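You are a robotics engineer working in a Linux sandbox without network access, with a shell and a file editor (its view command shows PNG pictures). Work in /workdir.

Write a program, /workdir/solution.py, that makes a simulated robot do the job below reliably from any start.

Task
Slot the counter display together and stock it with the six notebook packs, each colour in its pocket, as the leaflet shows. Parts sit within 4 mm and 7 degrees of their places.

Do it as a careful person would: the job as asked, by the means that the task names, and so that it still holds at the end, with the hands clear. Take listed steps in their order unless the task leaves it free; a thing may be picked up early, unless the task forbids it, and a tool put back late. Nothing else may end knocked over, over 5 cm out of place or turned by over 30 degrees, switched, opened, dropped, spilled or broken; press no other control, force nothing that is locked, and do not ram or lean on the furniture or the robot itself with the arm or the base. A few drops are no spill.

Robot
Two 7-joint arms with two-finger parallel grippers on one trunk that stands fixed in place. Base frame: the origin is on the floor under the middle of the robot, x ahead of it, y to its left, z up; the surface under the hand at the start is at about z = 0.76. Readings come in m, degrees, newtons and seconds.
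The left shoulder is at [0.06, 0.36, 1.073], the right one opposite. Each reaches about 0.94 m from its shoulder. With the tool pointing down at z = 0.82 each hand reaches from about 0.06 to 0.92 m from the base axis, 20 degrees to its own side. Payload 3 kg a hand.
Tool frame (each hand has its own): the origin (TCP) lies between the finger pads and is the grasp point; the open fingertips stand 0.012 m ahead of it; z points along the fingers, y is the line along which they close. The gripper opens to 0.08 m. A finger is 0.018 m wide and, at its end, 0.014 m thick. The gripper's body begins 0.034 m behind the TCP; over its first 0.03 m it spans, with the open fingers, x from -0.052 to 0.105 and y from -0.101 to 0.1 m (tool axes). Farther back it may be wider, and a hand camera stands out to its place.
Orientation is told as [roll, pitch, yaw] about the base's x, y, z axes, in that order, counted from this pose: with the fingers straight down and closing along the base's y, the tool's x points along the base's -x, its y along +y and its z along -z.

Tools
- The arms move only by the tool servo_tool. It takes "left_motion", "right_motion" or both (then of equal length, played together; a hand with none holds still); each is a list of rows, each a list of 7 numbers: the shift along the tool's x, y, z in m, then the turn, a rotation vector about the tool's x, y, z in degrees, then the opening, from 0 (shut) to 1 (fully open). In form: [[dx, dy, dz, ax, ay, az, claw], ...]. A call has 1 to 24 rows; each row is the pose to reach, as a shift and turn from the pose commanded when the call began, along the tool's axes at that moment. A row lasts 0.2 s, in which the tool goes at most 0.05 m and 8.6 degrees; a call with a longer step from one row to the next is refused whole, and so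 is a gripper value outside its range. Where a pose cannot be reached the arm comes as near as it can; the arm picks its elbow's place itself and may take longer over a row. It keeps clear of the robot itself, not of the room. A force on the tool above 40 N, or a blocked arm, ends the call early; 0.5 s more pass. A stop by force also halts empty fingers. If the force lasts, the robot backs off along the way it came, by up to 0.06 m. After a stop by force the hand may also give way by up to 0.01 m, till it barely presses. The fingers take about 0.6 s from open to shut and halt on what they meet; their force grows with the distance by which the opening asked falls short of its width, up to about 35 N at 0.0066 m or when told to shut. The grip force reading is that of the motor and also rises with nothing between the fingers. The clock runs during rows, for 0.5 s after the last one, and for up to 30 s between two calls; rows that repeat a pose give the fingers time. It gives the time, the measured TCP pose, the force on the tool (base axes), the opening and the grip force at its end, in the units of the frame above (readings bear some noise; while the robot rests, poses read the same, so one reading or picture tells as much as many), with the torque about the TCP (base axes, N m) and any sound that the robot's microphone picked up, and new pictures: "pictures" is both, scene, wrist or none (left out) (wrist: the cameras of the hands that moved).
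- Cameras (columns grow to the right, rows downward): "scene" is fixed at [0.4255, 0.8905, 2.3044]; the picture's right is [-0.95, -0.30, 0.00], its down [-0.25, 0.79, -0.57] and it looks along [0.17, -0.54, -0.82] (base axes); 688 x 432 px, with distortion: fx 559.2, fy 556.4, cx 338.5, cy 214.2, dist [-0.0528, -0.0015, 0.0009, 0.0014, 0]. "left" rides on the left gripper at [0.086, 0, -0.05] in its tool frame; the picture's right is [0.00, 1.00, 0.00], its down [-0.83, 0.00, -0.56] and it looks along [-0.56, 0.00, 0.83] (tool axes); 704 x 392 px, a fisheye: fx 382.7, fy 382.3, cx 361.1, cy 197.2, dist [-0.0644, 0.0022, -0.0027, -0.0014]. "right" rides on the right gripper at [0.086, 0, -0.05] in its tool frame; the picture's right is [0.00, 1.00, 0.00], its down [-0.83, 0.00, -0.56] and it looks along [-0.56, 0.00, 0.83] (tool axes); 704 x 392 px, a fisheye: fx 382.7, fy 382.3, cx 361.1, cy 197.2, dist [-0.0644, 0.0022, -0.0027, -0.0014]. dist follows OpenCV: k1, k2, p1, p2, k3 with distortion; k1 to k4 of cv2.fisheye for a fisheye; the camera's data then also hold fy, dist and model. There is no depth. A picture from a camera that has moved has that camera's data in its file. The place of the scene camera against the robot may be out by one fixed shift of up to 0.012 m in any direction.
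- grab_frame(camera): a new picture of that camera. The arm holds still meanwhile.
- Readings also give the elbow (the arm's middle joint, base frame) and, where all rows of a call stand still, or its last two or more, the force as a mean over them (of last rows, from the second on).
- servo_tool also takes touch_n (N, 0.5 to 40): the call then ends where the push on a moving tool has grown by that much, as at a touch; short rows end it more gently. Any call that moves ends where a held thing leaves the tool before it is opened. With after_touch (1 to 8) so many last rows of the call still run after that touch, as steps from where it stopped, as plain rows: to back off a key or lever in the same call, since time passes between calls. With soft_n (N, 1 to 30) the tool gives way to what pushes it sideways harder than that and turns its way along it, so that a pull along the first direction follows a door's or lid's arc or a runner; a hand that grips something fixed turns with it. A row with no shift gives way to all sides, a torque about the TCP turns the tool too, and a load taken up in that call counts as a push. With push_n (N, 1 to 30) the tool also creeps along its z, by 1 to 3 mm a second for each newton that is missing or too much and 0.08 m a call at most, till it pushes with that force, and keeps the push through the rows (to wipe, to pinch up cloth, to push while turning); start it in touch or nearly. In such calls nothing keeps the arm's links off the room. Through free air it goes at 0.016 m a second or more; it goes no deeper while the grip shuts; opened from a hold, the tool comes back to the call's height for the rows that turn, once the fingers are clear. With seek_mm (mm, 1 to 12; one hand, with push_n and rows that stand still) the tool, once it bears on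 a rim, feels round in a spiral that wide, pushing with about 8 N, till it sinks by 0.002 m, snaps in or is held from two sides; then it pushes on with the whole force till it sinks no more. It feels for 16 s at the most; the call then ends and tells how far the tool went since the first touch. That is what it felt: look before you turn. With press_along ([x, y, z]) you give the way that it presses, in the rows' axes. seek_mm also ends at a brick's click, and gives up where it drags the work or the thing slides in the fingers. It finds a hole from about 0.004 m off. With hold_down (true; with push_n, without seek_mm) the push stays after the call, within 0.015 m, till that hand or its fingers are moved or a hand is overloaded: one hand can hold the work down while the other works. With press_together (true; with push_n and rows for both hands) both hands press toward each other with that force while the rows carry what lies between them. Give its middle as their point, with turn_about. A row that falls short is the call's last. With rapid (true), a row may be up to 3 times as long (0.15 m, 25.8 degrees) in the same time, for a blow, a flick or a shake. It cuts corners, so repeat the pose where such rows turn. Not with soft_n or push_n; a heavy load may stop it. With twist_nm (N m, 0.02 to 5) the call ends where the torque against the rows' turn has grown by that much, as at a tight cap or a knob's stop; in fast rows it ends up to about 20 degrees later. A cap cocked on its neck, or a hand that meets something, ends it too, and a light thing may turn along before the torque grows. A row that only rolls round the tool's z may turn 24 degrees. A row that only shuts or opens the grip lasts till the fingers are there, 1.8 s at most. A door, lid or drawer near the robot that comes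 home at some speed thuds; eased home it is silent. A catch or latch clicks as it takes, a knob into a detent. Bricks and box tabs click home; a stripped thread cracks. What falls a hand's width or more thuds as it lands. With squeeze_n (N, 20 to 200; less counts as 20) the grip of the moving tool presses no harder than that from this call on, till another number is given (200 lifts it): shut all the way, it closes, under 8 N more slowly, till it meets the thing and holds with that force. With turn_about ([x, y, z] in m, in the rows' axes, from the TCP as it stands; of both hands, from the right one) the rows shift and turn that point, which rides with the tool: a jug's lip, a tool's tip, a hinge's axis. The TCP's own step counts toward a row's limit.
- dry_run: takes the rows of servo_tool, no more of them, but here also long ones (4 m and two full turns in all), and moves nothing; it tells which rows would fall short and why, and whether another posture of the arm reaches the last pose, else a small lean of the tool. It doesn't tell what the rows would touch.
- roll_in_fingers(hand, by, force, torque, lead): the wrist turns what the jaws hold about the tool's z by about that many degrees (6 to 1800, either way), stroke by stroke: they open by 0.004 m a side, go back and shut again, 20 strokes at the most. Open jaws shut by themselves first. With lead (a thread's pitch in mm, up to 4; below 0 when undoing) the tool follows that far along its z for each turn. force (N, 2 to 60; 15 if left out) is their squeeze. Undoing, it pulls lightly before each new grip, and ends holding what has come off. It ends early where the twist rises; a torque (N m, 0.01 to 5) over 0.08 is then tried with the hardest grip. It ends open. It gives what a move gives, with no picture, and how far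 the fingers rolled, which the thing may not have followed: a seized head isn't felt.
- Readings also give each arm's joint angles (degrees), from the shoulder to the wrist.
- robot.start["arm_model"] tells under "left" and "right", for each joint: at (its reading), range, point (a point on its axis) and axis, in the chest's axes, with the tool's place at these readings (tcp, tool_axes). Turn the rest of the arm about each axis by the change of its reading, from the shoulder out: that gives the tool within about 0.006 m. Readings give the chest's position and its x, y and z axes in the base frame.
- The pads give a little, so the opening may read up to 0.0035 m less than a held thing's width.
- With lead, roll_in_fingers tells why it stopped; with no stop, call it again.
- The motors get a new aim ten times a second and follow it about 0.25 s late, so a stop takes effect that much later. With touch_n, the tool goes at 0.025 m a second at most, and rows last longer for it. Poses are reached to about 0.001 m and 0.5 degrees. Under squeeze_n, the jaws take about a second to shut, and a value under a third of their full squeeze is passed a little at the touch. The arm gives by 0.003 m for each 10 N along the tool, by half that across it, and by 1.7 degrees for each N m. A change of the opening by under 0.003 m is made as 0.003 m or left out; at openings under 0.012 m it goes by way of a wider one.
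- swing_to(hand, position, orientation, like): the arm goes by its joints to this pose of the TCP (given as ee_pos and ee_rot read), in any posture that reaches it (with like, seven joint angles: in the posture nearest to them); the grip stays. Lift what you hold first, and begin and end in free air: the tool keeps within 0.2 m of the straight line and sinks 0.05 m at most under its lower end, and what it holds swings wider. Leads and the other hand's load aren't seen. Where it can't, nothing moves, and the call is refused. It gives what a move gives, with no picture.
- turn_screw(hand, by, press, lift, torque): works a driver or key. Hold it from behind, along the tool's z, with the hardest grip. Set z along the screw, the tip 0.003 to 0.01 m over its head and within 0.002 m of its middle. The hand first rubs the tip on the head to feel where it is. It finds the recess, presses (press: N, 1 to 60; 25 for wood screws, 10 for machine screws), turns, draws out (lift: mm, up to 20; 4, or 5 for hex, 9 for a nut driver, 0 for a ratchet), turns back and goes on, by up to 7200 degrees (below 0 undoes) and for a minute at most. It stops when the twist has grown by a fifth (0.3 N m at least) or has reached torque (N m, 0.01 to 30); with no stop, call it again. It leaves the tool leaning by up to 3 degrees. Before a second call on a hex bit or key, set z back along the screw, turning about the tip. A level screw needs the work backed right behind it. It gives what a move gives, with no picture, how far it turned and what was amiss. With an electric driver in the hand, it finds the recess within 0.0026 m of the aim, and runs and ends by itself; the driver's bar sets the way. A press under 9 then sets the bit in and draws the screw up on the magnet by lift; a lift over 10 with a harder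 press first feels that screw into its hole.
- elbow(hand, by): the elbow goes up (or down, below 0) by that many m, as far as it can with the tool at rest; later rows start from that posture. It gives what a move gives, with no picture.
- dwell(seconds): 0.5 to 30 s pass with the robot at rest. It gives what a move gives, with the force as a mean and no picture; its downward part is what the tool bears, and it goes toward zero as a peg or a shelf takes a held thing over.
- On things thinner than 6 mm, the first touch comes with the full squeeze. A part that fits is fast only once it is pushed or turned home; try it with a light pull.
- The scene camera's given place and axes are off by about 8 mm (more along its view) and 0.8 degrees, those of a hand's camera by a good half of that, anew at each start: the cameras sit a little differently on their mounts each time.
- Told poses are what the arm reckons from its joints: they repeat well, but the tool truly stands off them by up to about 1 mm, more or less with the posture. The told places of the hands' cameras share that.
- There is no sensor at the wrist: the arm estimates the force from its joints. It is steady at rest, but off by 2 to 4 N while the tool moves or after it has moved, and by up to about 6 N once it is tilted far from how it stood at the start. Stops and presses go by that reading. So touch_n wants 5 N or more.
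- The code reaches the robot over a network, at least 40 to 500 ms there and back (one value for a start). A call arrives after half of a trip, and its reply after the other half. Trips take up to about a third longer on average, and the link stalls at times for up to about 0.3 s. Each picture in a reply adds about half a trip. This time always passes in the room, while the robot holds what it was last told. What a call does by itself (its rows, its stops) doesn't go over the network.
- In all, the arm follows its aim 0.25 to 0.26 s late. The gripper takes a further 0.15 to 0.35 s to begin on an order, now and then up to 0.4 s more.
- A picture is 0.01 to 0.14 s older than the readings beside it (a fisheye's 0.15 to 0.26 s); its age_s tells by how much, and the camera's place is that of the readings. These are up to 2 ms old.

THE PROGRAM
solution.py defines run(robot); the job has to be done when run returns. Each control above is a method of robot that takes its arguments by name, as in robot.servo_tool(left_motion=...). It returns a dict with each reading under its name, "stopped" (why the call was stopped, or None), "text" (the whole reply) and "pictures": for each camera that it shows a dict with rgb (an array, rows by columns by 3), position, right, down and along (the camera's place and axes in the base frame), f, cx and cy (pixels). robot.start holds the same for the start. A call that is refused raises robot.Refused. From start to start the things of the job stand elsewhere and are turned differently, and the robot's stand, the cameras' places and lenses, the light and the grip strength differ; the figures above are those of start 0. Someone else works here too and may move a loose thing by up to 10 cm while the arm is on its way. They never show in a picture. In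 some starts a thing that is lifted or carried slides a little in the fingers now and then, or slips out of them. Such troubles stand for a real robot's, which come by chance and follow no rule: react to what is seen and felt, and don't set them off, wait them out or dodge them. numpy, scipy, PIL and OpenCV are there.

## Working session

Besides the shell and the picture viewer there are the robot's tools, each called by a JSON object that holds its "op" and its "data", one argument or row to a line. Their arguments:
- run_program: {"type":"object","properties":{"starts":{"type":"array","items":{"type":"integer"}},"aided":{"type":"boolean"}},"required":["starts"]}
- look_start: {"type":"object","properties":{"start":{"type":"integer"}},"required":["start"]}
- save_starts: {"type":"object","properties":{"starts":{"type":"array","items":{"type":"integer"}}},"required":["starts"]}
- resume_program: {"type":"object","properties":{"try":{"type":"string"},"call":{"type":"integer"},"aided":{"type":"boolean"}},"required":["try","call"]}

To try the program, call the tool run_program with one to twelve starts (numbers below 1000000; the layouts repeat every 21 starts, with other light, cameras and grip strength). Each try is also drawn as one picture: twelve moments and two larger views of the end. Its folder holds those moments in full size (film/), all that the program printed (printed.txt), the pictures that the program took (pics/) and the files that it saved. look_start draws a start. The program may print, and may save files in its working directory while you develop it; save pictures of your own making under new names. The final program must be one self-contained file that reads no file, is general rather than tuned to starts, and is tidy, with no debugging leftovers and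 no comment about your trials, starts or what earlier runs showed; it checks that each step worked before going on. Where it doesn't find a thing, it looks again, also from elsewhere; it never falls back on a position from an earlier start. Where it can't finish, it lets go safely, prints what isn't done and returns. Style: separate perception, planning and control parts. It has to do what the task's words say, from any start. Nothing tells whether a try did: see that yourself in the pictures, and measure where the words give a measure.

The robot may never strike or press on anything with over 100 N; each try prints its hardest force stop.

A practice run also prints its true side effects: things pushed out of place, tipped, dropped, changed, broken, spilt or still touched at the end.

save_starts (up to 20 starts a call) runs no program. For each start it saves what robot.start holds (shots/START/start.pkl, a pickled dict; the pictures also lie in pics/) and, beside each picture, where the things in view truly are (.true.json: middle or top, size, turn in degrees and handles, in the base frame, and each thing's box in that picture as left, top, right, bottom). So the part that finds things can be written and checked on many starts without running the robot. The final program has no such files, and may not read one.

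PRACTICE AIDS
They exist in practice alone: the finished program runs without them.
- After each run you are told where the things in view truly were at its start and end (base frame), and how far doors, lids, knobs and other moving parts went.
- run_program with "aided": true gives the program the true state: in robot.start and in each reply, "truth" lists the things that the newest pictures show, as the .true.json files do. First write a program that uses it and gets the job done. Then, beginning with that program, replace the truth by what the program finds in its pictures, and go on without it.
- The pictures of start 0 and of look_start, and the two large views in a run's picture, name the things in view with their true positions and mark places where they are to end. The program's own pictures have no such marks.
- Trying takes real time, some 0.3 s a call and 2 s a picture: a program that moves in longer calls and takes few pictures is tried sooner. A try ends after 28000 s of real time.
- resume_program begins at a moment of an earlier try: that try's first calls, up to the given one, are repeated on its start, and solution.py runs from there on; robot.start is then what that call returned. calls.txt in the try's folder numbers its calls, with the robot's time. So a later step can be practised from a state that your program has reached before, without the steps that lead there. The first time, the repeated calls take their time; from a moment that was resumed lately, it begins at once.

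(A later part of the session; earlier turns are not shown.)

```bash
cd /workdir && cat src/a_model.py
```

```text
"""Builds the counter display and stocks it, step by step as its leaflet shows.

Parts of this file:
  MODEL       shapes of the kit, of its racks and of the hands; the leaflet's places
  PERCEPTION  finds those shapes in the hand cameras' pictures
  PLANNING    reach, clearance, routes, grasps and the building site
  CONTROL     moves the arms and the fingers
  JOB         the leaflet's steps, each one checked before the next
"""
import copy
import functools
import itertools
from contextlib import suppress

import cv2
import numpy as np
from scipy.optimize import linear_sum_assignment
from scipy.spatial.transform import Rotation

# ======================================================================================
# MODEL
# A thing's frame: origin in the middle of its foot, x to the right, y to the back, z up.
# Lengths are in m and angles in degrees.
# ======================================================================================

TABLE_Z = 0.76
HANDS = ("left", "right")
EX, EY, EZ = np.eye(3)


def pose(position=(0, 0, 0), yaw=0.0, pitch=0.0, roll=0.0):
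    matrix = np.eye(4)
    matrix[:3, :3] = Rotation.from_euler("xyz", [roll, pitch, yaw], degrees=True).as_matrix()
    matrix[:3, 3] = position
    return matrix


def step_pose(step):
    """The pose(s) of a shift and a rotation vector, given as six numbers."""
    step = np.asarray(step, float)
    matrix = np.zeros(step.shape[:-1] + (4, 4))
    matrix[..., :3, :3] = Rotation.from_rotvec(step[..., 3:], degrees=True).as_matrix()
    matrix[..., :3, 3] = step[..., :3]
    matrix[..., 3, 3] = 1
    return matrix


def pose_step(matrix):
    return np.r_[matrix[:3, 3], Rotation.from_matrix(matrix[:3, :3]).as_rotvec(degrees=True)]


def inverse(matrix):
    result = np.eye(4)
    result[:3, :3] = matrix[:3, :3].T
    result[:3, 3] = -matrix[:3, :3].T @ matrix[:3, 3]
    return result


def rigid(matrix):
    """The pose, rid of the rounding errors that products of poses gather."""
    result, turn = matrix.copy(), matrix[:3, :3]
    result[:3, :3] = 1.5 * turn - 0.5 * turn @ turn.T @ turn
    return result


def apply(matrix, points):
    return np.asarray(points) @ matrix[:3, :3].T + matrix[:3, 3]


def raised(matrix, height):
    return pose((0, 0, height)) @ matrix


def blend(start, end, share):
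    return start @ step_pose(pose_step(inverse(start) @ end) * share)


def gap_between(first, second):
    """Distance and angle between two poses."""
    step = pose_step(inverse(first) @ second)
    return np.linalg.norm(step[:3]), np.linalg.norm(step[3:])


def yaw_of(matrix):
    return np.degrees(np.arctan2(matrix[1, 0], matrix[0, 0]))


def wrap(angle, period=360.0):
    return (angle + period / 2) % period - period / 2


def unit(vector):
    vector = np.asarray(vector, float)
    return vector / np.maximum(np.linalg.norm(vector, axis=-1, keepdims=True), 1e-12)


class Shape:
    """Boxes that fill a thing, and points along its edges with the two faces that meet there."""

    SPACING = 0.004

    def __init__(self):
        self.lows, self.highs = np.zeros((0, 3)), np.zeros((0, 3))
        self.edges = np.zeros((0, 6, 3))  # point, direction, then normal and breadth of each face
        self.lines = []                   # the two ends of each edge

    @property
    def size(self):
        return self.highs.max(0) - self.lows.min(0)

    @property
    def middle(self):
        return (self.highs.max(0) + self.lows.min(0)) / 2

    @property
    def corners(self):
        return np.array([corner for ends in zip(self.lows, self.highs) for corner in itertools.product(*zip(*ends))])

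    def fill(self, low, high):
        self.lows, self.highs = np.vstack([self.lows, low]), np.vstack([self.highs, high])
        return self

    def edge(self, start, end, *faces):
        start, end = np.asarray(start, float), np.asarray(end, float)
        count = max(1, round(np.linalg.norm(end - start) / self.SPACING))
        rows = np.tile([start, unit(end - start), *faces], (count, 1, 1))
        rows[:, 0] += np.outer((np.arange(count) + 0.5) / count, end - start)
        self.edges = np.concatenate([self.edges, rows])
        self.lines.append((start, end))

    def box(self, low, high, along=(0, 1, 2), foot=True):
        """A box with its edges along the given axes."""
        ends, size, axes = np.array([low, high], float), np.subtract(high, low), np.eye(3)
        for axis in along:
            a, b = [i for i in range(3) if i != axis]
            for i, j in itertools.product((0, 1), repeat=2):
                if b == 2 and j == 0 and not foot:
                    continue
                start = ends[0].copy()
                start[a], start[b] = ends[i, a], ends[j, b]
                out_a, out_b = axes[a] * (2 * i - 1), axes[b] * (2 * j - 1)
                self.edge(start, start + axes[axis] * size[axis],
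                          out_a, -out_b * size[b], out_b, -out_a * size[a])
        return self.fill(low, high)

    def block(self, x, y, top, bottom=0.0, at=(0, 0), **options):
        return self.box([at[0] - x / 2, at[1] - y / 2, bottom],
                        [at[0] + x / 2, at[1] + y / 2, top], **options)

    def recess(self, at, x, y, top, depth):
        """The rim of a slot or hole in a top face."""
        for out, half, run in ((EX, x / 2, EY * y / 2), (EY, y / 2, EX * x / 2)):
            for side in (-1, 1):
                middle = np.array([*at, top]) + side * half * out
                self.edge(middle - run, middle + run, EZ, side * out * 0.015, -side * out, -EZ * depth)

    def plate(self, outline, thickness):
        """A flat part in the x-z plane; the outline runs anticlockwise."""
        corners = np.array([[x, 0, z] for x, z in outline])
        sides = np.roll(corners, -1, 0) - corners
        outs, half = unit(np.cross(EY, sides)), EY * thickness / 2
        for i, (corner, side, out) in enumerate(zip(corners, sides, outs)):
            if np.linalg.norm(side) > 0.003:
                for face in (-1, 1):
                    self.edge(corner + face * half, corner + side + face * half,
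                              face * EY, -out * 0.02, out, -face * 2 * half)
            if unit(sides[i - 1]) @ out > 0.3:
                self.edge(corner - half, corner + half, out, side, outs[i - 1], -sides[i - 1])
        return self


PLATE = 0.004                                   # thickness of panels and boards
PLINTH_TOP, SLOT_DEPTH = 0.026, 0.018
SLOT_X, SLOT_Y = (-0.11, 0.0, 0.11), -0.0105
HOLE_X, HOLE_Y = (-0.055, 0.055), 0.0745
NOTCH_AT = (-0.0567, -0.0189, 0.0189, 0.0567)   # along a panel, from its low end
NOTCH_ENTRY = 0.0265                            # how high a board is when it enters the notches
BOARD_HEIGHT = {"price board": 0.045, "low board": 0.075, "high board": 0.105, "tall board": 0.135}
POST_SIDE, POST_LENGTH, POST_SLOT = 0.014, 0.2555, 0.025
PACK_THICKNESS = 0.029
RACK_FLOOR = 0.006


def plinth_shape():
    shape = Shape().block(0.27, 0.193, PLINTH_TOP)
    for x in SLOT_X:
        shape.recess((x, SLOT_Y), 0.0046, 0.1412, PLINTH_TOP, SLOT_DEPTH)
    for x in HOLE_X:
        shape.recess((x, HOLE_Y), 0.0148, 0.0148, PLINTH_TOP, SLOT_DEPTH)
    return shape


def panel_shape():
    shape, flat, notch, bevel, t = Shape(), 0.0133, 0.0024, 0.0018, PLATE / 2
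    outline = [(-0.07, bevel), (-0.07 + bevel, 0), (0.07 - bevel, 0), (0.07, bevel)]
    for at, height in reversed(list(zip(NOTCH_AT, BOARD_HEIGHT.values()))):
        top = height + SLOT_DEPTH
        outline += [(at + flat, top), (at + notch + bevel, top), (at + notch, top - bevel),
                    (at + notch, top - 0.028), (at - notch, top - 0.028), (at - notch, top - bevel),
                    (at - notch - bevel, top), (at - flat, top)]
        shape.fill([at - flat, -t, 0], [at - notch, t, top])
        shape.fill([at - notch, -t, 0], [at + notch, t, top - 0.028])
        shape.fill([at + notch, -t, 0], [at + flat, t, top])
        if at < NOTCH_AT[-1]:
            shape.fill([at + flat, -t, 0], [at + flat + 0.0056, t, top + 0.007])
            shape.fill([at + flat + 0.0056, -t, 0], [at + flat + 0.0112, t, top + 0.022])
    return shape.plate(outline, PLATE)


def board_shape(height, slots=SLOT_X):
    shape, slot, bevel, t, deep = Shape(), 0.0024, 0.0018, PLATE / 2, height - 0.0275
    outline, left = [(-0.125, height), (-0.125, 0)], -0.125
    for x in slots:
        outline += [(x - slot - bevel, 0), (x - slot, bevel), (x - slot, deep),
                    (x + slot, deep), (x + slot, bevel), (x + slot + bevel, 0)]
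        shape.fill([left, -t, 0], [x - slot, t, height])
        shape.fill([x - slot, -t, deep], [x + slot, t, height])
        left = x + slot
    shape.fill([left, -t, 0], [0.125, t, height])
    return shape.plate(outline + [(0.125, 0), (0.125, height)], PLATE)


def post_shape():
    """Its slot runs along its y."""
    half, slot, bevel, top, floor = POST_SIDE / 2, 0.0024, 0.0012, POST_LENGTH, POST_LENGTH - POST_SLOT
    side = [(half, 0), (half, top), (slot + bevel, top), (slot, top - bevel), (slot, floor)]
    shape = Shape().plate(side + [(-x, z) for x, z in reversed(side)], POST_SIDE)
    shape.fill([-half, -half, 0], [half, half, floor])
    return shape.fill([-half, -half, floor], [-slot, half, top]).fill([slot, -half, floor], [half, half, top])


def pack_shape():
    tray = Shape().block(0.1, 0.03, 0.034)
    return tray.block(0.09, PACK_THICKNESS, 0.147, 0.034, foot=False)


def board_rack_shape():
    shape = Shape().block(0.2, 0.297, RACK_FLOOR, along=(1,))
    for row, side in itertools.product(range(8), (-1, 1)):
        shape.block(0.2, 0.006, 0.022, RACK_FLOOR, (0, -0.14 + 0.04 * row + side * 0.0055), foot=False)
    return shape


def pack_rack_shape():
    shape = Shape().block(0.252, 0.166, RACK_FLOOR, along=(1,))
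    for y, side in itertools.product((-0.06, 0, 0.06), (-1, 1)):
        shape.block(0.252, 0.006, 0.026, RACK_FLOOR, (0, y + side * 0.02), foot=False)
    return shape


SHAPES = {
    "plinth": plinth_shape(),
    "panel": panel_shape(),
    **{name: board_shape(height) for name, height in BOARD_HEIGHT.items()},
    "header": board_shape(0.075, ()),
    "low riser": Shape().block(0.101, 0.03, 0.03),
    "tall riser": Shape().block(0.101, 0.03, 0.06),
    "pack": pack_shape(),
    "post": post_shape(),
    "board rack": board_rack_shape(),
    "pack rack": pack_rack_shape(),
    "post stand": Shape().block(0.15, 0.06, 0.005, foot=False).block(0.15, 0.04, 0.0335, 0.005, foot=False),
}

# Colours as (red - green, blue - green) over the sum, after balancing on the table.
COLOURS = {
    "white": (0.0, -0.01), "wood": (0.11, -0.11), "yellow": (0.12, -0.38), "navy": (-0.10, 0.30),
    "red": (0.52, 0.0), "pink": (0.28, 0.12), "purple": (0.32, 0.23), "blue": (-0.28, 0.29),
    "green": (-0.42, -0.33), "orange": (0.30, -0.29),
}
PRINTED = {"header": 0.0, "price board": -0.125}    # from where on their fronts bear red words
KIND_COLOUR = {"panel": "navy", "header": "yellow", "pack": "white", **dict.fromkeys(BOARD_HEIGHT, "white")}

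# The leaflet's pockets, by rows from the front, each as (left, right).
POCKETS = (("blue", "orange"), ("red", "green"), ("pink", "purple"))
POCKET_FLOOR = (0.0, 0.03, 0.06)
# No finger fits into a pocket beside a part, so these are let go from up to this high over its floor.
POCKETED = {"low riser": 0.103, "tall riser": 0.123, "pack": 0.014}
# A part that has slid in the fingers may be let go higher still, while its place already guides it.
GUIDED = {**dict.fromkeys(BOARD_HEIGHT, 0.02), "pack": 0.02}

# What the racks hold, and where.
BOARD_RACK = [(kind, pose((-0.009 * (kind == "panel"), -0.14 + 0.04 * row, RACK_FLOOR)))
              for row, kind in enumerate(("price board", "header", "low board", "high board",
                                          "panel", "panel", "panel", "tall board"))]
PACK_RACK = [("pack", pose((x, y, RACK_FLOOR))) for y in (-0.06, 0, 0.06) for x in (-0.065, 0.065)]
POST_STAND = [("post", pose((x, 0, 0.004), yaw=90)) for x in (-0.04, 0.04)]
MOST_LEAN = {"board rack": 4.2, "post stand": 1.4}      # of the parts that stand loosely in them


def panel_place(x):
    return pose((x, SLOT_Y, PLINTH_TOP - SLOT_DEPTH), yaw=90)


def board_place(kind):
    return pose((0, SLOT_Y + NOTCH_AT[list(BOARD_HEIGHT).index(kind)], PLINTH_TOP))


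def pocket_place(row, side, height=0.0):
    y = SLOT_Y + (NOTCH_AT[row] + NOTCH_AT[row + 1]) / 2
    return pose(((-0.055, 0.055)[side], y, PLINTH_TOP + height))


def post_place(x):
    return pose((x, HOLE_Y, PLINTH_TOP - SLOT_DEPTH), yaw=90)


HEADER_PLACE = pose((0, HOLE_Y, PLINTH_TOP - SLOT_DEPTH + POST_LENGTH - POST_SLOT))


class Step:
    """One of the leaflet's steps: the name of a part and its place on the plinth, later the part itself."""

    def __init__(self, name, place):
        self.name, self.place, self.part = name, place, None


def leaflet():
    steps = [Step("panel", panel_place(x)) for x in SLOT_X]
    steps += [Step(kind, board_place(kind)) for kind in BOARD_HEIGHT]
    steps += [Step(kind, pocket_place(row, side)) for row, kind in ((1, "low riser"), (2, "tall riser"))
              for side in (0, 1)]
    steps += [Step(f"{colour} pack", pocket_place(row, side, POCKET_FLOOR[row]))
              for row, colours in enumerate(POCKETS) for side, colour in enumerate(colours)]
    return steps + [Step("post", post_place(x)) for x in HOLE_X] + [Step("header", HEADER_PLACE)]


class Body:
    """A thing in the room, where it is believed to be."""

    def __init__(self, kind, place, shape=None):
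        self.kind, self.pose = kind, place
        self.shape = shape or SHAPES[kind]
        self.colour = KIND_COLOUR.get(kind, "wood")
        self.name = kind
        self.snags = []                 # grips that did not work
        self.misses = 0                 # how often it did not go into its place
        self.homes = []                 # poses that it may fall into
        self.reversible = kind == "post" or "riser" in kind

    @property
    def middle(self):
        return apply(self.pose, self.shape.middle)


TABLE = Body("table", pose((0, 0, TABLE_Z)), Shape().fill([0.3, -1.5, -0.1], [1.5, 1.5, 0]))


def half_turns(shape):
    """The turns that bring a shape's bounding box onto itself."""
    middle = pose(shape.middle)
    rolls = range(0, 360, 90 if abs(shape.size[1] - shape.size[2]) < 1e-6 else 180)
    return [middle @ pose(yaw=yaw, roll=roll) @ inverse(middle) for roll in rolls for yaw in (0, 180)]


def same_outline(shape):
    """The turns that bring a shape onto itself."""
    corners = shape.corners
    return [turn for turn in half_turns(shape)
            if np.abs(apply(turn, corners)[:, None] - corners).max(2).min(1).max() < 0.0005]


def turns_of(part):
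    """The turns that a part may have in its place."""
    return same_outline(part.shape) if part.reversible else [np.eye(4)]


def turned_like(part, place):
    """The part's pose in that place, the way round that it is now."""
    return max((place @ turn for turn in turns_of(part)), key=lambda turned: np.sum(turned[:3, :3] * part.pose[:3, :3]))


def come_to_rest(shape, place):
    """The pose on the table that a thing tips into from this one."""
    up = place[:3, np.argmax(np.abs(place[2, :3]) / shape.size)]
    turn = Rotation.align_vectors([EZ], [up * np.sign(up[2])])[0].as_rotvec(degrees=True)
    middle = pose(apply(place, shape.middle))
    place = middle @ step_pose([0, 0, 0, *turn]) @ inverse(middle) @ place
    return raised(place, TABLE_Z - apply(place, shape.corners)[:, 2].min())


def stood_up(place):
    """The pose of a part that leans a little, set upright on its foot. Other poses stay."""
    return pose(place[:3, 3], yaw_of(place)) if place[2, 2] > np.cos(np.radians(7)) else place


def as_gripped(part):
    """The pose in which a part is gripped: the fingers set a leaning plate upright on their way in."""
    return stood_up(part.pose) if part.shape.size[1] == PLATE else part.pose


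def leans(part):
    return part.pose[2, 2] < np.cos(np.radians(1.2))


def loaded(kind, contents=()):
    """A thing that stands on the table, followed by the things that it holds."""
    return [Body(kind, np.eye(4)), *(Body(part, place) for part, place in contents)]


def move_bodies(bodies, motion):
    for body in bodies:
        body.pose = rigid(motion @ body.pose)


def place_bodies(bodies, place):
    """Puts the first body at the place, and takes the others along."""
    move_bodies(bodies, place @ inverse(bodies[0].pose))


FULL_OPENING, FINGER_TIP = 0.08, 0.012


def finger_shape(opening):
    shape = Shape()
    for side in (-1, 1):
        for x, inner, outer, z0, z1 in ((0.009, 0, 0.017, 0.003, FINGER_TIP),
                                        (0.0095, 0, 0.021, -0.009, 0.003),
                                        (0.0105, 0.002, 0.0265, -0.034, -0.009)):
            y0, y1 = sorted((side * (opening / 2 + inner), side * (opening / 2 + outer)))
            shape.fill([-x, y0, z0], [x, y1, z1])
    return shape


PALM = (Shape()
        .fill([-0.021, -0.102, -0.05], [0.021, 0.102, -0.034])
        .fill([-0.032, -0.104, -0.105], [0.032, 0.104, -0.05])
        .fill([-0.053, -0.04, -0.075], [-0.028, 0.04, -0.034])
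        .fill([0.03, -0.015, -0.1], [0.07, 0.015, -0.055])
        .fill([0.065, -0.025, -0.075], [0.106, 0.025, -0.034])
        .fill([-0.05, -0.05, -0.28], [0.05, 0.05, -0.105]))


LOWER_ARM = (Shape()                            # from the wrist, with y toward the other arm
             .fill([-0.055, -0.06, -0.36], [0.055, 0.06, 0.1])
             .fill([-0.05, 0.06, -0.2], [0.05, 0.13, 0.055]))


def hand_bodies(tool, opening):
    return [Body("fingers", tool, finger_shape(opening)), Body("palm", tool, PALM)]
```

```bash
cd /workdir && cat src/b_perception.py
```

```text
# ======================================================================================
# PERCEPTION
# ======================================================================================

WORK_AREA = ((0.33, 1.08), (-0.68, 0.68))

# How a thing on the table is first spotted: a colour, the heights at which it shows, its blur,
# where on the thing it is, the thing's possible turns, and how far off the spot may be.
ANY_TURN, HALF_TURN, FACING = range(0, 360, 30), range(0, 180, 30), range(-150, -29, 30)
CLUES = {
    "plinth": ("wood", [0.026], 0.045, (0, 0), ANY_TURN, 0.045),
    "board rack": ("navy", [0.09, 0.12], 0.025, (0, 0.06), FACING, 0.06),
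    "pack rack": ("cover", [0.1, 0.13], 0.05, (0, 0), FACING, 0.07),
    "post stand": ("wood", [0.15, 0.18, 0.21, 0.24], 0.004, (0.04, 0), ANY_TURN, 0.025),
    "low riser": ("wood", [0.025], 0.012, (0, 0), HALF_TURN, 0.03),
    "tall riser": ("wood", [0.045], 0.012, (0, 0), HALF_TURN, 0.03),
}


def spread_out(image, blur):
    size = 2 * int(blur) + 1
    return cv2.GaussianBlur(cv2.dilate(image, np.ones((size, size))), (0, 0), blur * 0.7)


def direction_bins(normals):
    """Which of a view's edge maps goes with each direction across an edge."""
    return np.rint(np.arctan2(normals[..., 1], normals[..., 0]) * (View.BINS / np.pi)).astype(np.int32) % View.BINS


class View:
    """One picture of a hand's fisheye camera, with that camera's place."""

    BINS = 8

    def __init__(self, picture, hand, mount, tools, openings):
        self.hand, self.rgb = hand, np.asarray(picture["rgb"])
        axes = np.array([picture["right"], picture["down"], picture["along"]], float).T
        self.told = np.eye(4)
        self.told[:3, :3] = Rotation.from_matrix(axes).as_matrix()
        self.told[:3, 3] = picture["position"]
        self.pose = self.told @ mount
        self.focus = np.array([picture["f"], picture.get("fy", picture["f"])], np.float32)
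        self.centre = np.array([picture["cx"], picture["cy"]], np.float32)
        self.dist = [float(k) for k in picture["dist"][:4]]
        self.limit = np.array(self.rgb.shape[1::-1]) - 1
        self.hands = [body for h in HANDS for body in hand_bodies(tools[h], openings[h])
                      if h != hand or body.kind == "fingers"]
        self.image = np.sqrt(cv2.GaussianBlur(self.rgb.astype(np.float32), (0, 0), 0.7) + 12) * 20
        self.maps = {}

    def project(self, points):
        return self.project_local(apply(inverse(self.pose), points))

    def project_local(self, local):
        radius = np.hypot(local[..., 0], local[..., 1]) + 1e-9
        angle = np.minimum(np.arctan2(radius, local[..., 2]), 1.4)
        a, (k1, k2, k3, k4) = angle * angle, self.dist
        scale = angle * (1 + a * (k1 + a * (k2 + a * (k3 + a * k4)))) / radius
        return local[..., :2] * scale[..., None] * self.focus + self.centre

    def shows(self, pixels, border=5):
        inside = np.all((pixels >= border) & (pixels <= self.limit - border), axis=-1)
        return inside & (np.linalg.norm(pixels - self.centre, axis=-1) < 0.97 * self.focus[0])

    def read(self, image, pixels, *layer):
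        """The image's values at the nearest pixels. Maps of bytes stand for values from 0 to 1."""
        at = np.clip(pixels + 0.5, 0, self.limit).astype(np.int32)
        values = image[(*layer, at[..., 1], at[..., 0])]
        return values * np.float32(1 / 255) if image.dtype == np.uint8 else values

    def chroma(self):
        if "chroma" not in self.maps:
            smooth = cv2.GaussianBlur(self.rgb.astype(np.float32), (0, 0), 1.0) + 2
            sample = smooth[::6, ::6].reshape(-1, 3)
            tint = np.abs(sample / sample.mean(1, keepdims=True) - 1).max(1)
            grey = sample[(tint < 0.13) & (sample[:, 1] > 70)]
            white = np.median(grey, 0) if len(grey) > 100 else np.array([175.0, 180.0, 172.0])
            red, green, blue = cv2.split(smooth / white.astype(np.float32))
            total = red + green + blue
            self.maps["chroma"] = ((red - green) / total, (blue - green) / total, total / 3)
        return self.maps["chroma"]

    def colour_map(self, colour, blur=0.0):
        """How much each pixel has that colour, from 0 to 1."""
        if (colour, blur) not in self.maps:
            if blur:
                result = cv2.GaussianBlur(self.colour_map(colour), (0, 0), blur)
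            else:
                a, b, light = self.chroma()
                if colour == "cover":
                    result = np.max([self.colour_map(c) for row in POCKETS for c in row], axis=0)
                else:
                    a0, b0 = COLOURS[colour]
                    width = 0.045 + 0.2 * np.hypot(a0, b0)
                    result = 1 / (1 + (((a - a0) ** 2 + (b - b0) ** 2) / np.float32(width ** 2)) ** 3)
                    floor = {"white": 0.3, "wood": 0.12}.get(colour, 0.04)
                    result = (255 * result * np.clip(light / floor - 0.5, 0, 1)).astype(np.uint8)
                result[[0, -1]], result[:, [0, -1]] = 0, 0
            self.maps[colour, blur] = result
        return self.maps[colour, blur]

    def edge_maps(self, blur=0.0):
        """For each direction across an edge, how much of such an edge each pixel shows."""
        if ("edges", blur) not in self.maps:
            if blur:
                result = [spread_out(layer, blur) for layer in self.edge_maps()]
            else:
                gx, gy = (cv2.Sobel(self.image, cv2.CV_32F, *d, scale=0.125) for d in ((1, 0), (0, 1)))
                xx, xy, yy = (cv2.GaussianBlur((p * q).sum(2), (0, 0), 0.7)
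                              for p, q in ((gx, gx), (gx, gy), (gy, gy)))
                result = []
                for angle in np.arange(self.BINS) * 2 * np.pi / self.BINS:
                    across = (xx - yy) * np.float32(np.cos(angle)) + xy * np.float32(2 * np.sin(angle))
                    across = np.sqrt(np.maximum(across - 0.4 * (xx + yy), 0))
                    result.append((255 * across / (across + 5)).astype(np.uint8))
            result = np.array(result)
            result[:, [0, -1]], result[:, :, [0, -1]] = 0, 0
            self.maps["edges", blur] = result
        return self.maps["edges", blur]


def free_share(eye, points, body, margin):
    """How much of the way from the eye to each point is free of the body, grown by the margin."""
    to_local = inverse(body.pose)
    start = apply(to_local, eye)
    ray = apply(to_local, points) - start
    ray = 1 / np.where(np.abs(ray) < 1e-9, 1e-9, ray)

    def entry(lows, highs, rays):
        one, two = (lows - margin - start) * rays[:, None], (highs + margin - start) * rays[:, None]
        enter, leave = np.minimum(one, two).max(2), np.maximum(one, two).min(2)
        return np.where((enter < leave) & (enter < 1) & (leave > 0), enter, 1).min(1)

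    lows, highs = body.shape.lows, body.shape.highs
    shares = entry(lows.min(0)[None], highs.max(0)[None], ray)
    crossing = shares < 1
    if len(lows) > 1 and crossing.any():
        shares[crossing] = entry(lows, highs, ray[crossing])
    return shares


def hidden(eye, points, body, margin):
    return free_share(eye, points, body, margin) < 1


def in_sight(view, points, others, own=None):
    keep = view.shows(view.project(points))
    for body in [*view.hands, *others]:
        if keep.any():
            margin = -0.0003 if body is own else 0.002 if body in view.hands else 0.0007
            keep[keep] = ~hidden(view.pose[:3, 3], points[keep], body, margin)
    return keep


class Outline:
    """The points on a body's edges that a view should show."""

    def __init__(self, view, body, scene, most=400):
        self.view, self.body = view, body
        edges = body.shape.edges
        eye = apply(inverse(body.pose), view.pose[:3, 3])
        facing = np.einsum("nkj,nj->nk", edges[:, (2, 4)], eye - edges[:, 0]) > 0
        edges, facing = edges[facing.any(1)], facing[facing.any(1)]
        keep = in_sight(view, apply(body.pose, edges[:, 0]), {*scene, body}, body)
        edges, facing = edges[keep], facing[keep]
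        pixels, along, *across = (view.project(apply(body.pose, edges[:, 0] + offset)) for offset in
                                  (0, edges[:, 1] * 1e-3, edges[:, 3] * 0.1, edges[:, 5] * 0.1))
        normals = unit(along - pixels)[:, ::-1] * (1, -1)
        breadth = np.stack([((p - pixels) * normals).sum(1) * 10 for p in across], 1)
        rim = ~facing.all(1)
        inward = np.where(facing[:, 0], breadth[:, 0], breadth[:, 1])
        normals[inward > 0] *= -1
        keep = (rim | (np.abs(breadth).min(1) > 3.5)) & (np.linalg.norm(along - pixels, axis=1) > 0.25)
        keep = np.flatnonzero(keep)
        if len(keep) > most:
            keep = keep[np.linspace(0, len(keep) - 1, most).astype(int)]
        self.local, self.directions = edges[keep, 0], edges[keep, 1]
        self.normals, self.rim = normals[keep], rim[keep]

    def __len__(self):
        return len(self.local)

    @property
    def points(self):
        return apply(self.body.pose, self.local)

    def match(self, reach):
        """Looks across the edge for it: the pixels found, and how clear each is."""
        view, normals = self.view, self.normals
        pixels = view.project(self.points)
        offsets = np.arange(-reach - 1, reach + 1.01, 0.5)
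        line = pixels[:, None] + offsets[:, None] * normals[:, None]
        profile = 0
        for side in (-1.5, 0, 1.5):
            at = (line + side * normals[:, None, ::-1] * (1, -1)).astype(np.float32)
            profile = profile + cv2.remap(view.image, at[..., 0], at[..., 1], cv2.INTER_CUBIC,
                                          borderMode=cv2.BORDER_REPLICATE) / 3
        slope = np.linalg.norm(profile[:, 2:] - profile[:, :-2], axis=2)
        before, at, after = slope[:, :-2], slope[:, 1:-1], slope[:, 2:]
        offsets, line = offsets[2:-2], line[:, 2:-2]
        merit = np.where((at >= before) & (at > after), at / (at + 10), 0)
        merit = merit * np.exp(-(offsets / reach) ** 2)
        if self.body.colour != "white":
            colour, out = view.colour_map(self.body.colour), 2 * normals[:, None]
            contrast = view.read(colour, line - out) - view.read(colour, line + out)
            merit = merit * np.where(self.rim[:, None], 1 + 0.8 * contrast, 1)
        pick = np.arange(len(self)), merit.argmax(1)
        bend = np.minimum(before[pick] - 2 * at[pick] + after[pick], -1e-6)
        offset = offsets[pick[1]] + np.clip(0.25 * (before[pick] - after[pick]) / bend, -0.5, 0.5)
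        clear = np.where(merit[pick] > 0, np.clip((at[pick] - 2.5) / 7, 0, 1), 0)
        return pixels + offset[:, None] * normals, clear

    def edginess(self, pixels, blur=0.0):
        """How much of an edge that runs the expected way the picture shows at those pixels."""
        return self.view.read(self.view.edge_maps(blur), pixels, direction_bins(self.normals))

    def borne_out(self):
        found, _ = self.match(2.5)
        miss = np.linalg.norm(found - self.view.project(self.points), axis=1)
        return (miss < 1.3) & (self.edginess(found) > 0.25)


def outlines(views, bodies, scene, most=400):
    found = (Outline(view, body, scene, most) for view in views for body in bodies)
    return [outline for outline in found if len(outline)]


def support(views, bodies, scene):
    """The share of the expected edge points that the pictures bear out."""
    good = total = 0
    for outline in outlines(views, bodies, scene):
        good, total = good + outline.borne_out().sum(), total + len(outline)
    return good / (total + 5)


def search(views, bodies, scene, frame, spans, budget=4000, finest=1.5):
    """Moves the bodies as one, within +-spans along and about the frame's axes, to where
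    edges and colours fit best. Returns the score of that fit."""
    lines = outlines(views, bodies, scene, max(30, 240 // len(bodies)))
    if sum(map(len, lines)) < 10:
        return 0.0
    spans, to_frame = np.asarray(spans, float), inverse(frame)
    axes = np.flatnonzero(spans)

    def pixels_of(line, steps):
        to_camera = (inverse(line.view.pose) @ frame @ step_pose(steps) @ to_frame).astype(np.float32)
        local = line.points.astype(np.float32) @ to_camera[:, :3, :3].transpose(0, 2, 1)
        return line.view.project_local(local + to_camera[:, None, :3, 3])

    def score(steps, grain):
        total, blur = np.zeros(len(steps)), grain / 2 if grain > 2 else 0.0
        for line in lines:
            view, pixels = line.view, pixels_of(line, steps)
            total += line.edginess(pixels, blur).sum(1)
            if line.body.colour != "white" or line.body.kind == "pack":
                name = "cover" if line.body.kind == "pack" else line.body.colour
                colour, out = view.colour_map(name, blur), max(2, 0.7 * grain) * line.normals[line.rim]
                inside = view.read(colour, pixels[:, line.rim] - out)
                outside = view.read(colour, pixels[:, line.rim] + out)
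                total += (inside - 0.7 * outside).sum(1) * (0.3 if name == "cover" else 0.8)
        return total / (sum(map(len, lines)) + 15)

    probe = np.vstack([np.zeros(6), np.diag(spans * 0.01)[axes]])
    moved = np.concatenate([((p[1:] - p[0]) * line.normals).sum(2) for line in lines
                            for p in [pixels_of(line, probe)]], axis=1)
    range_px = np.percentile(np.abs(moved), 85, axis=1) * 100
    grain = finest
    while np.prod(2 * np.ceil(range_px / grain) + 1) > budget:
        grain *= 2
    counts = np.maximum(np.ceil(range_px / grain), 1).astype(int)
    stride = spans[axes] / counts

    def grid(ranges):
        steps = np.zeros((int(np.prod([len(r) for r in ranges])), 6))
        steps[:, axes] = np.array(list(itertools.product(*ranges))) * stride
        return steps

    steps = grid([range(-n, n + 1) for n in counts])
    while True:
        scores = score(steps, grain)
        best = np.argsort(-scores)[:24]
        if grain <= finest:
            break
        grain, stride = grain / 2, stride / 2
        steps = (steps[best, None] + grid([(-1, 0, 1)] * len(axes))).reshape(-1, 6)
        steps = np.unique(steps.round(7), axis=0)
    move_bodies(bodies, frame @ step_pose(steps[best[0]]) @ to_frame)
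    return float(scores[best[0]])


class Freedom:
    """Six unknowns of a fit: bodies move together in a frame, or views each in their own.
    The spread says how far along and about each axis they are expected to move."""

    def __init__(self, members, spread, frame=None):
        self.members, self.frame, self.moved = list(members), frame, np.zeros(6)
        self.spread = np.maximum(np.asarray(spread, float), [1e-6] * 3 + [1e-4] * 3)

    def slopes(self, line, points, gradient):
        """How the points' distances across their edges change with the six unknowns."""
        if line.body in self.members:
            frame, sign = self.frame, 1
        elif line.view in self.members:
            frame, sign = line.view.pose, -1
        else:
            return np.zeros((len(points), 6))
        turning = np.cross(points - frame[:3, 3], gradient) * np.pi / 180
        return sign * np.hstack([gradient @ frame[:3, :3], turning @ frame[:3, :3]])

    def move(self, step):
        self.moved += step
        if self.frame is None:
            for view in self.members:
                view.pose = view.pose @ step_pose(step)
        else:
            move_bodies(self.members, self.frame @ step_pose(step) @ inverse(self.frame))
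            self.frame = rigid(self.frame @ step_pose(step))


def refine(views, bodies, scene, freedoms, reaches=(4, 2.5, 2)):
    """Robust least squares on the distances between expected and seen edges.
    Returns the spread that is left in each freedom's unknowns."""
    spread = np.concatenate([freedom.spread for freedom in freedoms])
    normal = np.eye(len(spread))
    for reach in reaches:
        lines = outlines(views, bodies, scene)
        matches = [line.match(reach) for line in lines]
        for _ in range(3):
            normal = np.eye(len(spread))
            pull = -np.concatenate([freedom.moved for freedom in freedoms]) / spread
            for line, (found, clear) in zip(lines, matches):
                points = line.points
                pixels = line.view.project(points + np.vstack([np.zeros(3), np.eye(3) * 1e-5])[:, None])
                gradient = ((pixels[1:] - pixels[0]) * line.normals).sum(2).T * 1e5
                miss = ((found - pixels[0]) * line.normals).sum(1)
                slopes = np.hstack([f.slopes(line, points, gradient) for f in freedoms]) * spread
                weight = clear / (1 + (miss / (0.3 * reach)) ** 2)
                normal += slopes.T @ (slopes * weight[:, None])
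                pull += slopes.T @ (weight * miss)
            step = np.linalg.solve(normal, pull) * spread
            for freedom, part in zip(freedoms, step.reshape(-1, 6)):
                freedom.move(part)
    return (np.sqrt(np.diag(np.linalg.inv(normal))) * spread).reshape(-1, 6)


def fit_near(views, part, beside, scene, frame, spans, freedoms):
    """Refines a part, with the bodies beside it, from where it should be and from the best place
    within the spans. The second has to fit clearly better. Returns the support of the chosen fit."""
    movable = [part, *beside, *views]
    start, fits = [thing.pose for thing in movable], []
    for searching in (False, True):
        for thing, place in zip(movable, start):
            thing.pose = place
        if searching:
            search(views, [part], scene, frame, spans, budget=2500)
        refine(views, [part, *beside], scene, freedoms())
        fits.append((support(views, [part], scene) + 0.06 * (not searching), [thing.pose for thing in movable]))
    fit, places = max(fits, key=lambda result: result[0])
    for thing, place in zip(movable, places):
        thing.pose = place
    return fit


def on_table(bodies, shift=0.02, turn=10.0):
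    """The freedom of bodies that stand on the table with the first of them."""
    return Freedom(bodies, [shift, shift, 0, 0, 0, turn], pose(bodies[0].middle))


def unsteady(views, shift=0.0005, turn=0.1):
    """The freedoms of cameras that truly stand a little off their told places."""
    return [Freedom([view], [shift] * 3 + [turn] * 3) for view in views]


def colour_peaks(views, colour, heights, blur, scene, most):
    """Places on the table over which the views show that colour at those heights."""
    cell = 0.005
    x, y = np.meshgrid(np.arange(*WORK_AREA[0], cell), np.arange(*WORK_AREA[1], cell), indexing="ij")
    total, count = np.zeros(x.size), np.zeros(x.size)
    for view, height in itertools.product(views, heights):
        points = np.stack([x.ravel(), y.ravel(), np.full(x.size, TABLE_Z + height)], -1)
        seen = in_sight(view, points, [])
        shown = seen * view.read(view.colour_map(colour), view.project(points))
        lit = np.flatnonzero(shown > 0.1)
        beyond = view.pose[:3, 3] + 1.5 * unit(points[lit] - view.pose[:3, 3])
        for body in scene:
            explained = lit[hidden(view.pose[:3, 3], beyond, body, 0.004)]
            seen[explained], shown[explained] = False, 0
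        total, count = total + shown, count + seen
    level = total / np.maximum(count, 0.5 + len(heights) / 2)
    level = cv2.GaussianBlur(level.reshape(x.shape), (0, 0), blur / cell)
    peaks = []
    while len(peaks) < most and level.max() > 0.12:
        at = np.unravel_index(level.argmax(), level.shape)
        peaks.append(np.array([x[at], y[at], TABLE_Z]))
        level[np.hypot(x - x[at], y - y[at]) < 0.02 + 2 * blur] = 0
    return peaks


def hunt(views, bodies, scene, starts, shift, turn):
    """Tries the first body, with the others on it, near each start pose and leaves it at the best."""
    def search_from(start, spans, **options):
        place_bodies(bodies, start)
        return search(views, bodies, [*scene, *bodies], start, spans, **options), bodies[0].pose

    found = [search_from(start, [shift, shift, 0, 0, 0, turn], budget=600, finest=5.0) for start in starts]
    found.sort(key=lambda result: -result[0])
    found = [search_from(start, [0.01, 0.01, 0, 0, 0, 5], budget=600) for _, start in found[:5]]
    if not found:
        return 0.0
    score, best = max(found, key=lambda result: result[0])
    place_bodies(bodies, best)
    refine(views, bodies, [*scene, *bodies], [on_table(bodies), *unsteady(views, 0.001, 0.2)])
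    return score


def find(views, bodies, scene):
    """Looks for a thing that stands on the table, with what it holds, by its colour and then by
    its edges. Tells how well it fits."""
    colour, heights, blur, offset, yaws, shift = CLUES[bodies[0].kind]
    peaks = colour_peaks(views, colour, heights, blur, scene, 3)
    starts = [pose(peak, yaw) @ pose(-np.array([*offset, 0])) for peak in peaks for yaw in yaws]
    return hunt(views, bodies, scene, starts, shift, 15)


def find_loose(views, kinds, scene):
    """The best fitting loose thing of one of these kinds that is not yet part of the scene."""
    found = [(find(views, [body], scene), body) for body in (Body(kind, np.eye(4)) for kind in sorted(kinds))]
    found = [(score, body) for score, body in found if support(views, [body], scene) > 0.55]
    return max(found, key=lambda result: result[0])[1] if found else None


def pack_colours(views, packs, scene):
    """The colour of each pack's front cover; each colour is given once."""
    names = [name for row in POCKETS for name in row]
    cover = np.array([[x, -0.0152, z] for x in np.linspace(-0.03, 0.035, 9) for z in np.linspace(0.05, 0.138, 12)])
    misfit = np.ones((len(packs), len(names)))
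    for row, pack in enumerate(packs):
        points, tints = apply(pack.pose, cover), []
        for view in views:
            pixels = view.project(points[in_sight(view, points, scene, pack)])
            tints.extend(np.transpose([view.read(channel, pixels) for channel in view.chroma()[:2]]))
        if tints:
            misfit[row] = np.linalg.norm(np.median(tints, 0) - [COLOURS[name] for name in names], axis=1)
    _, columns = linear_sum_assignment(misfit ** 2)
    return [names[column] for column in columns]
```

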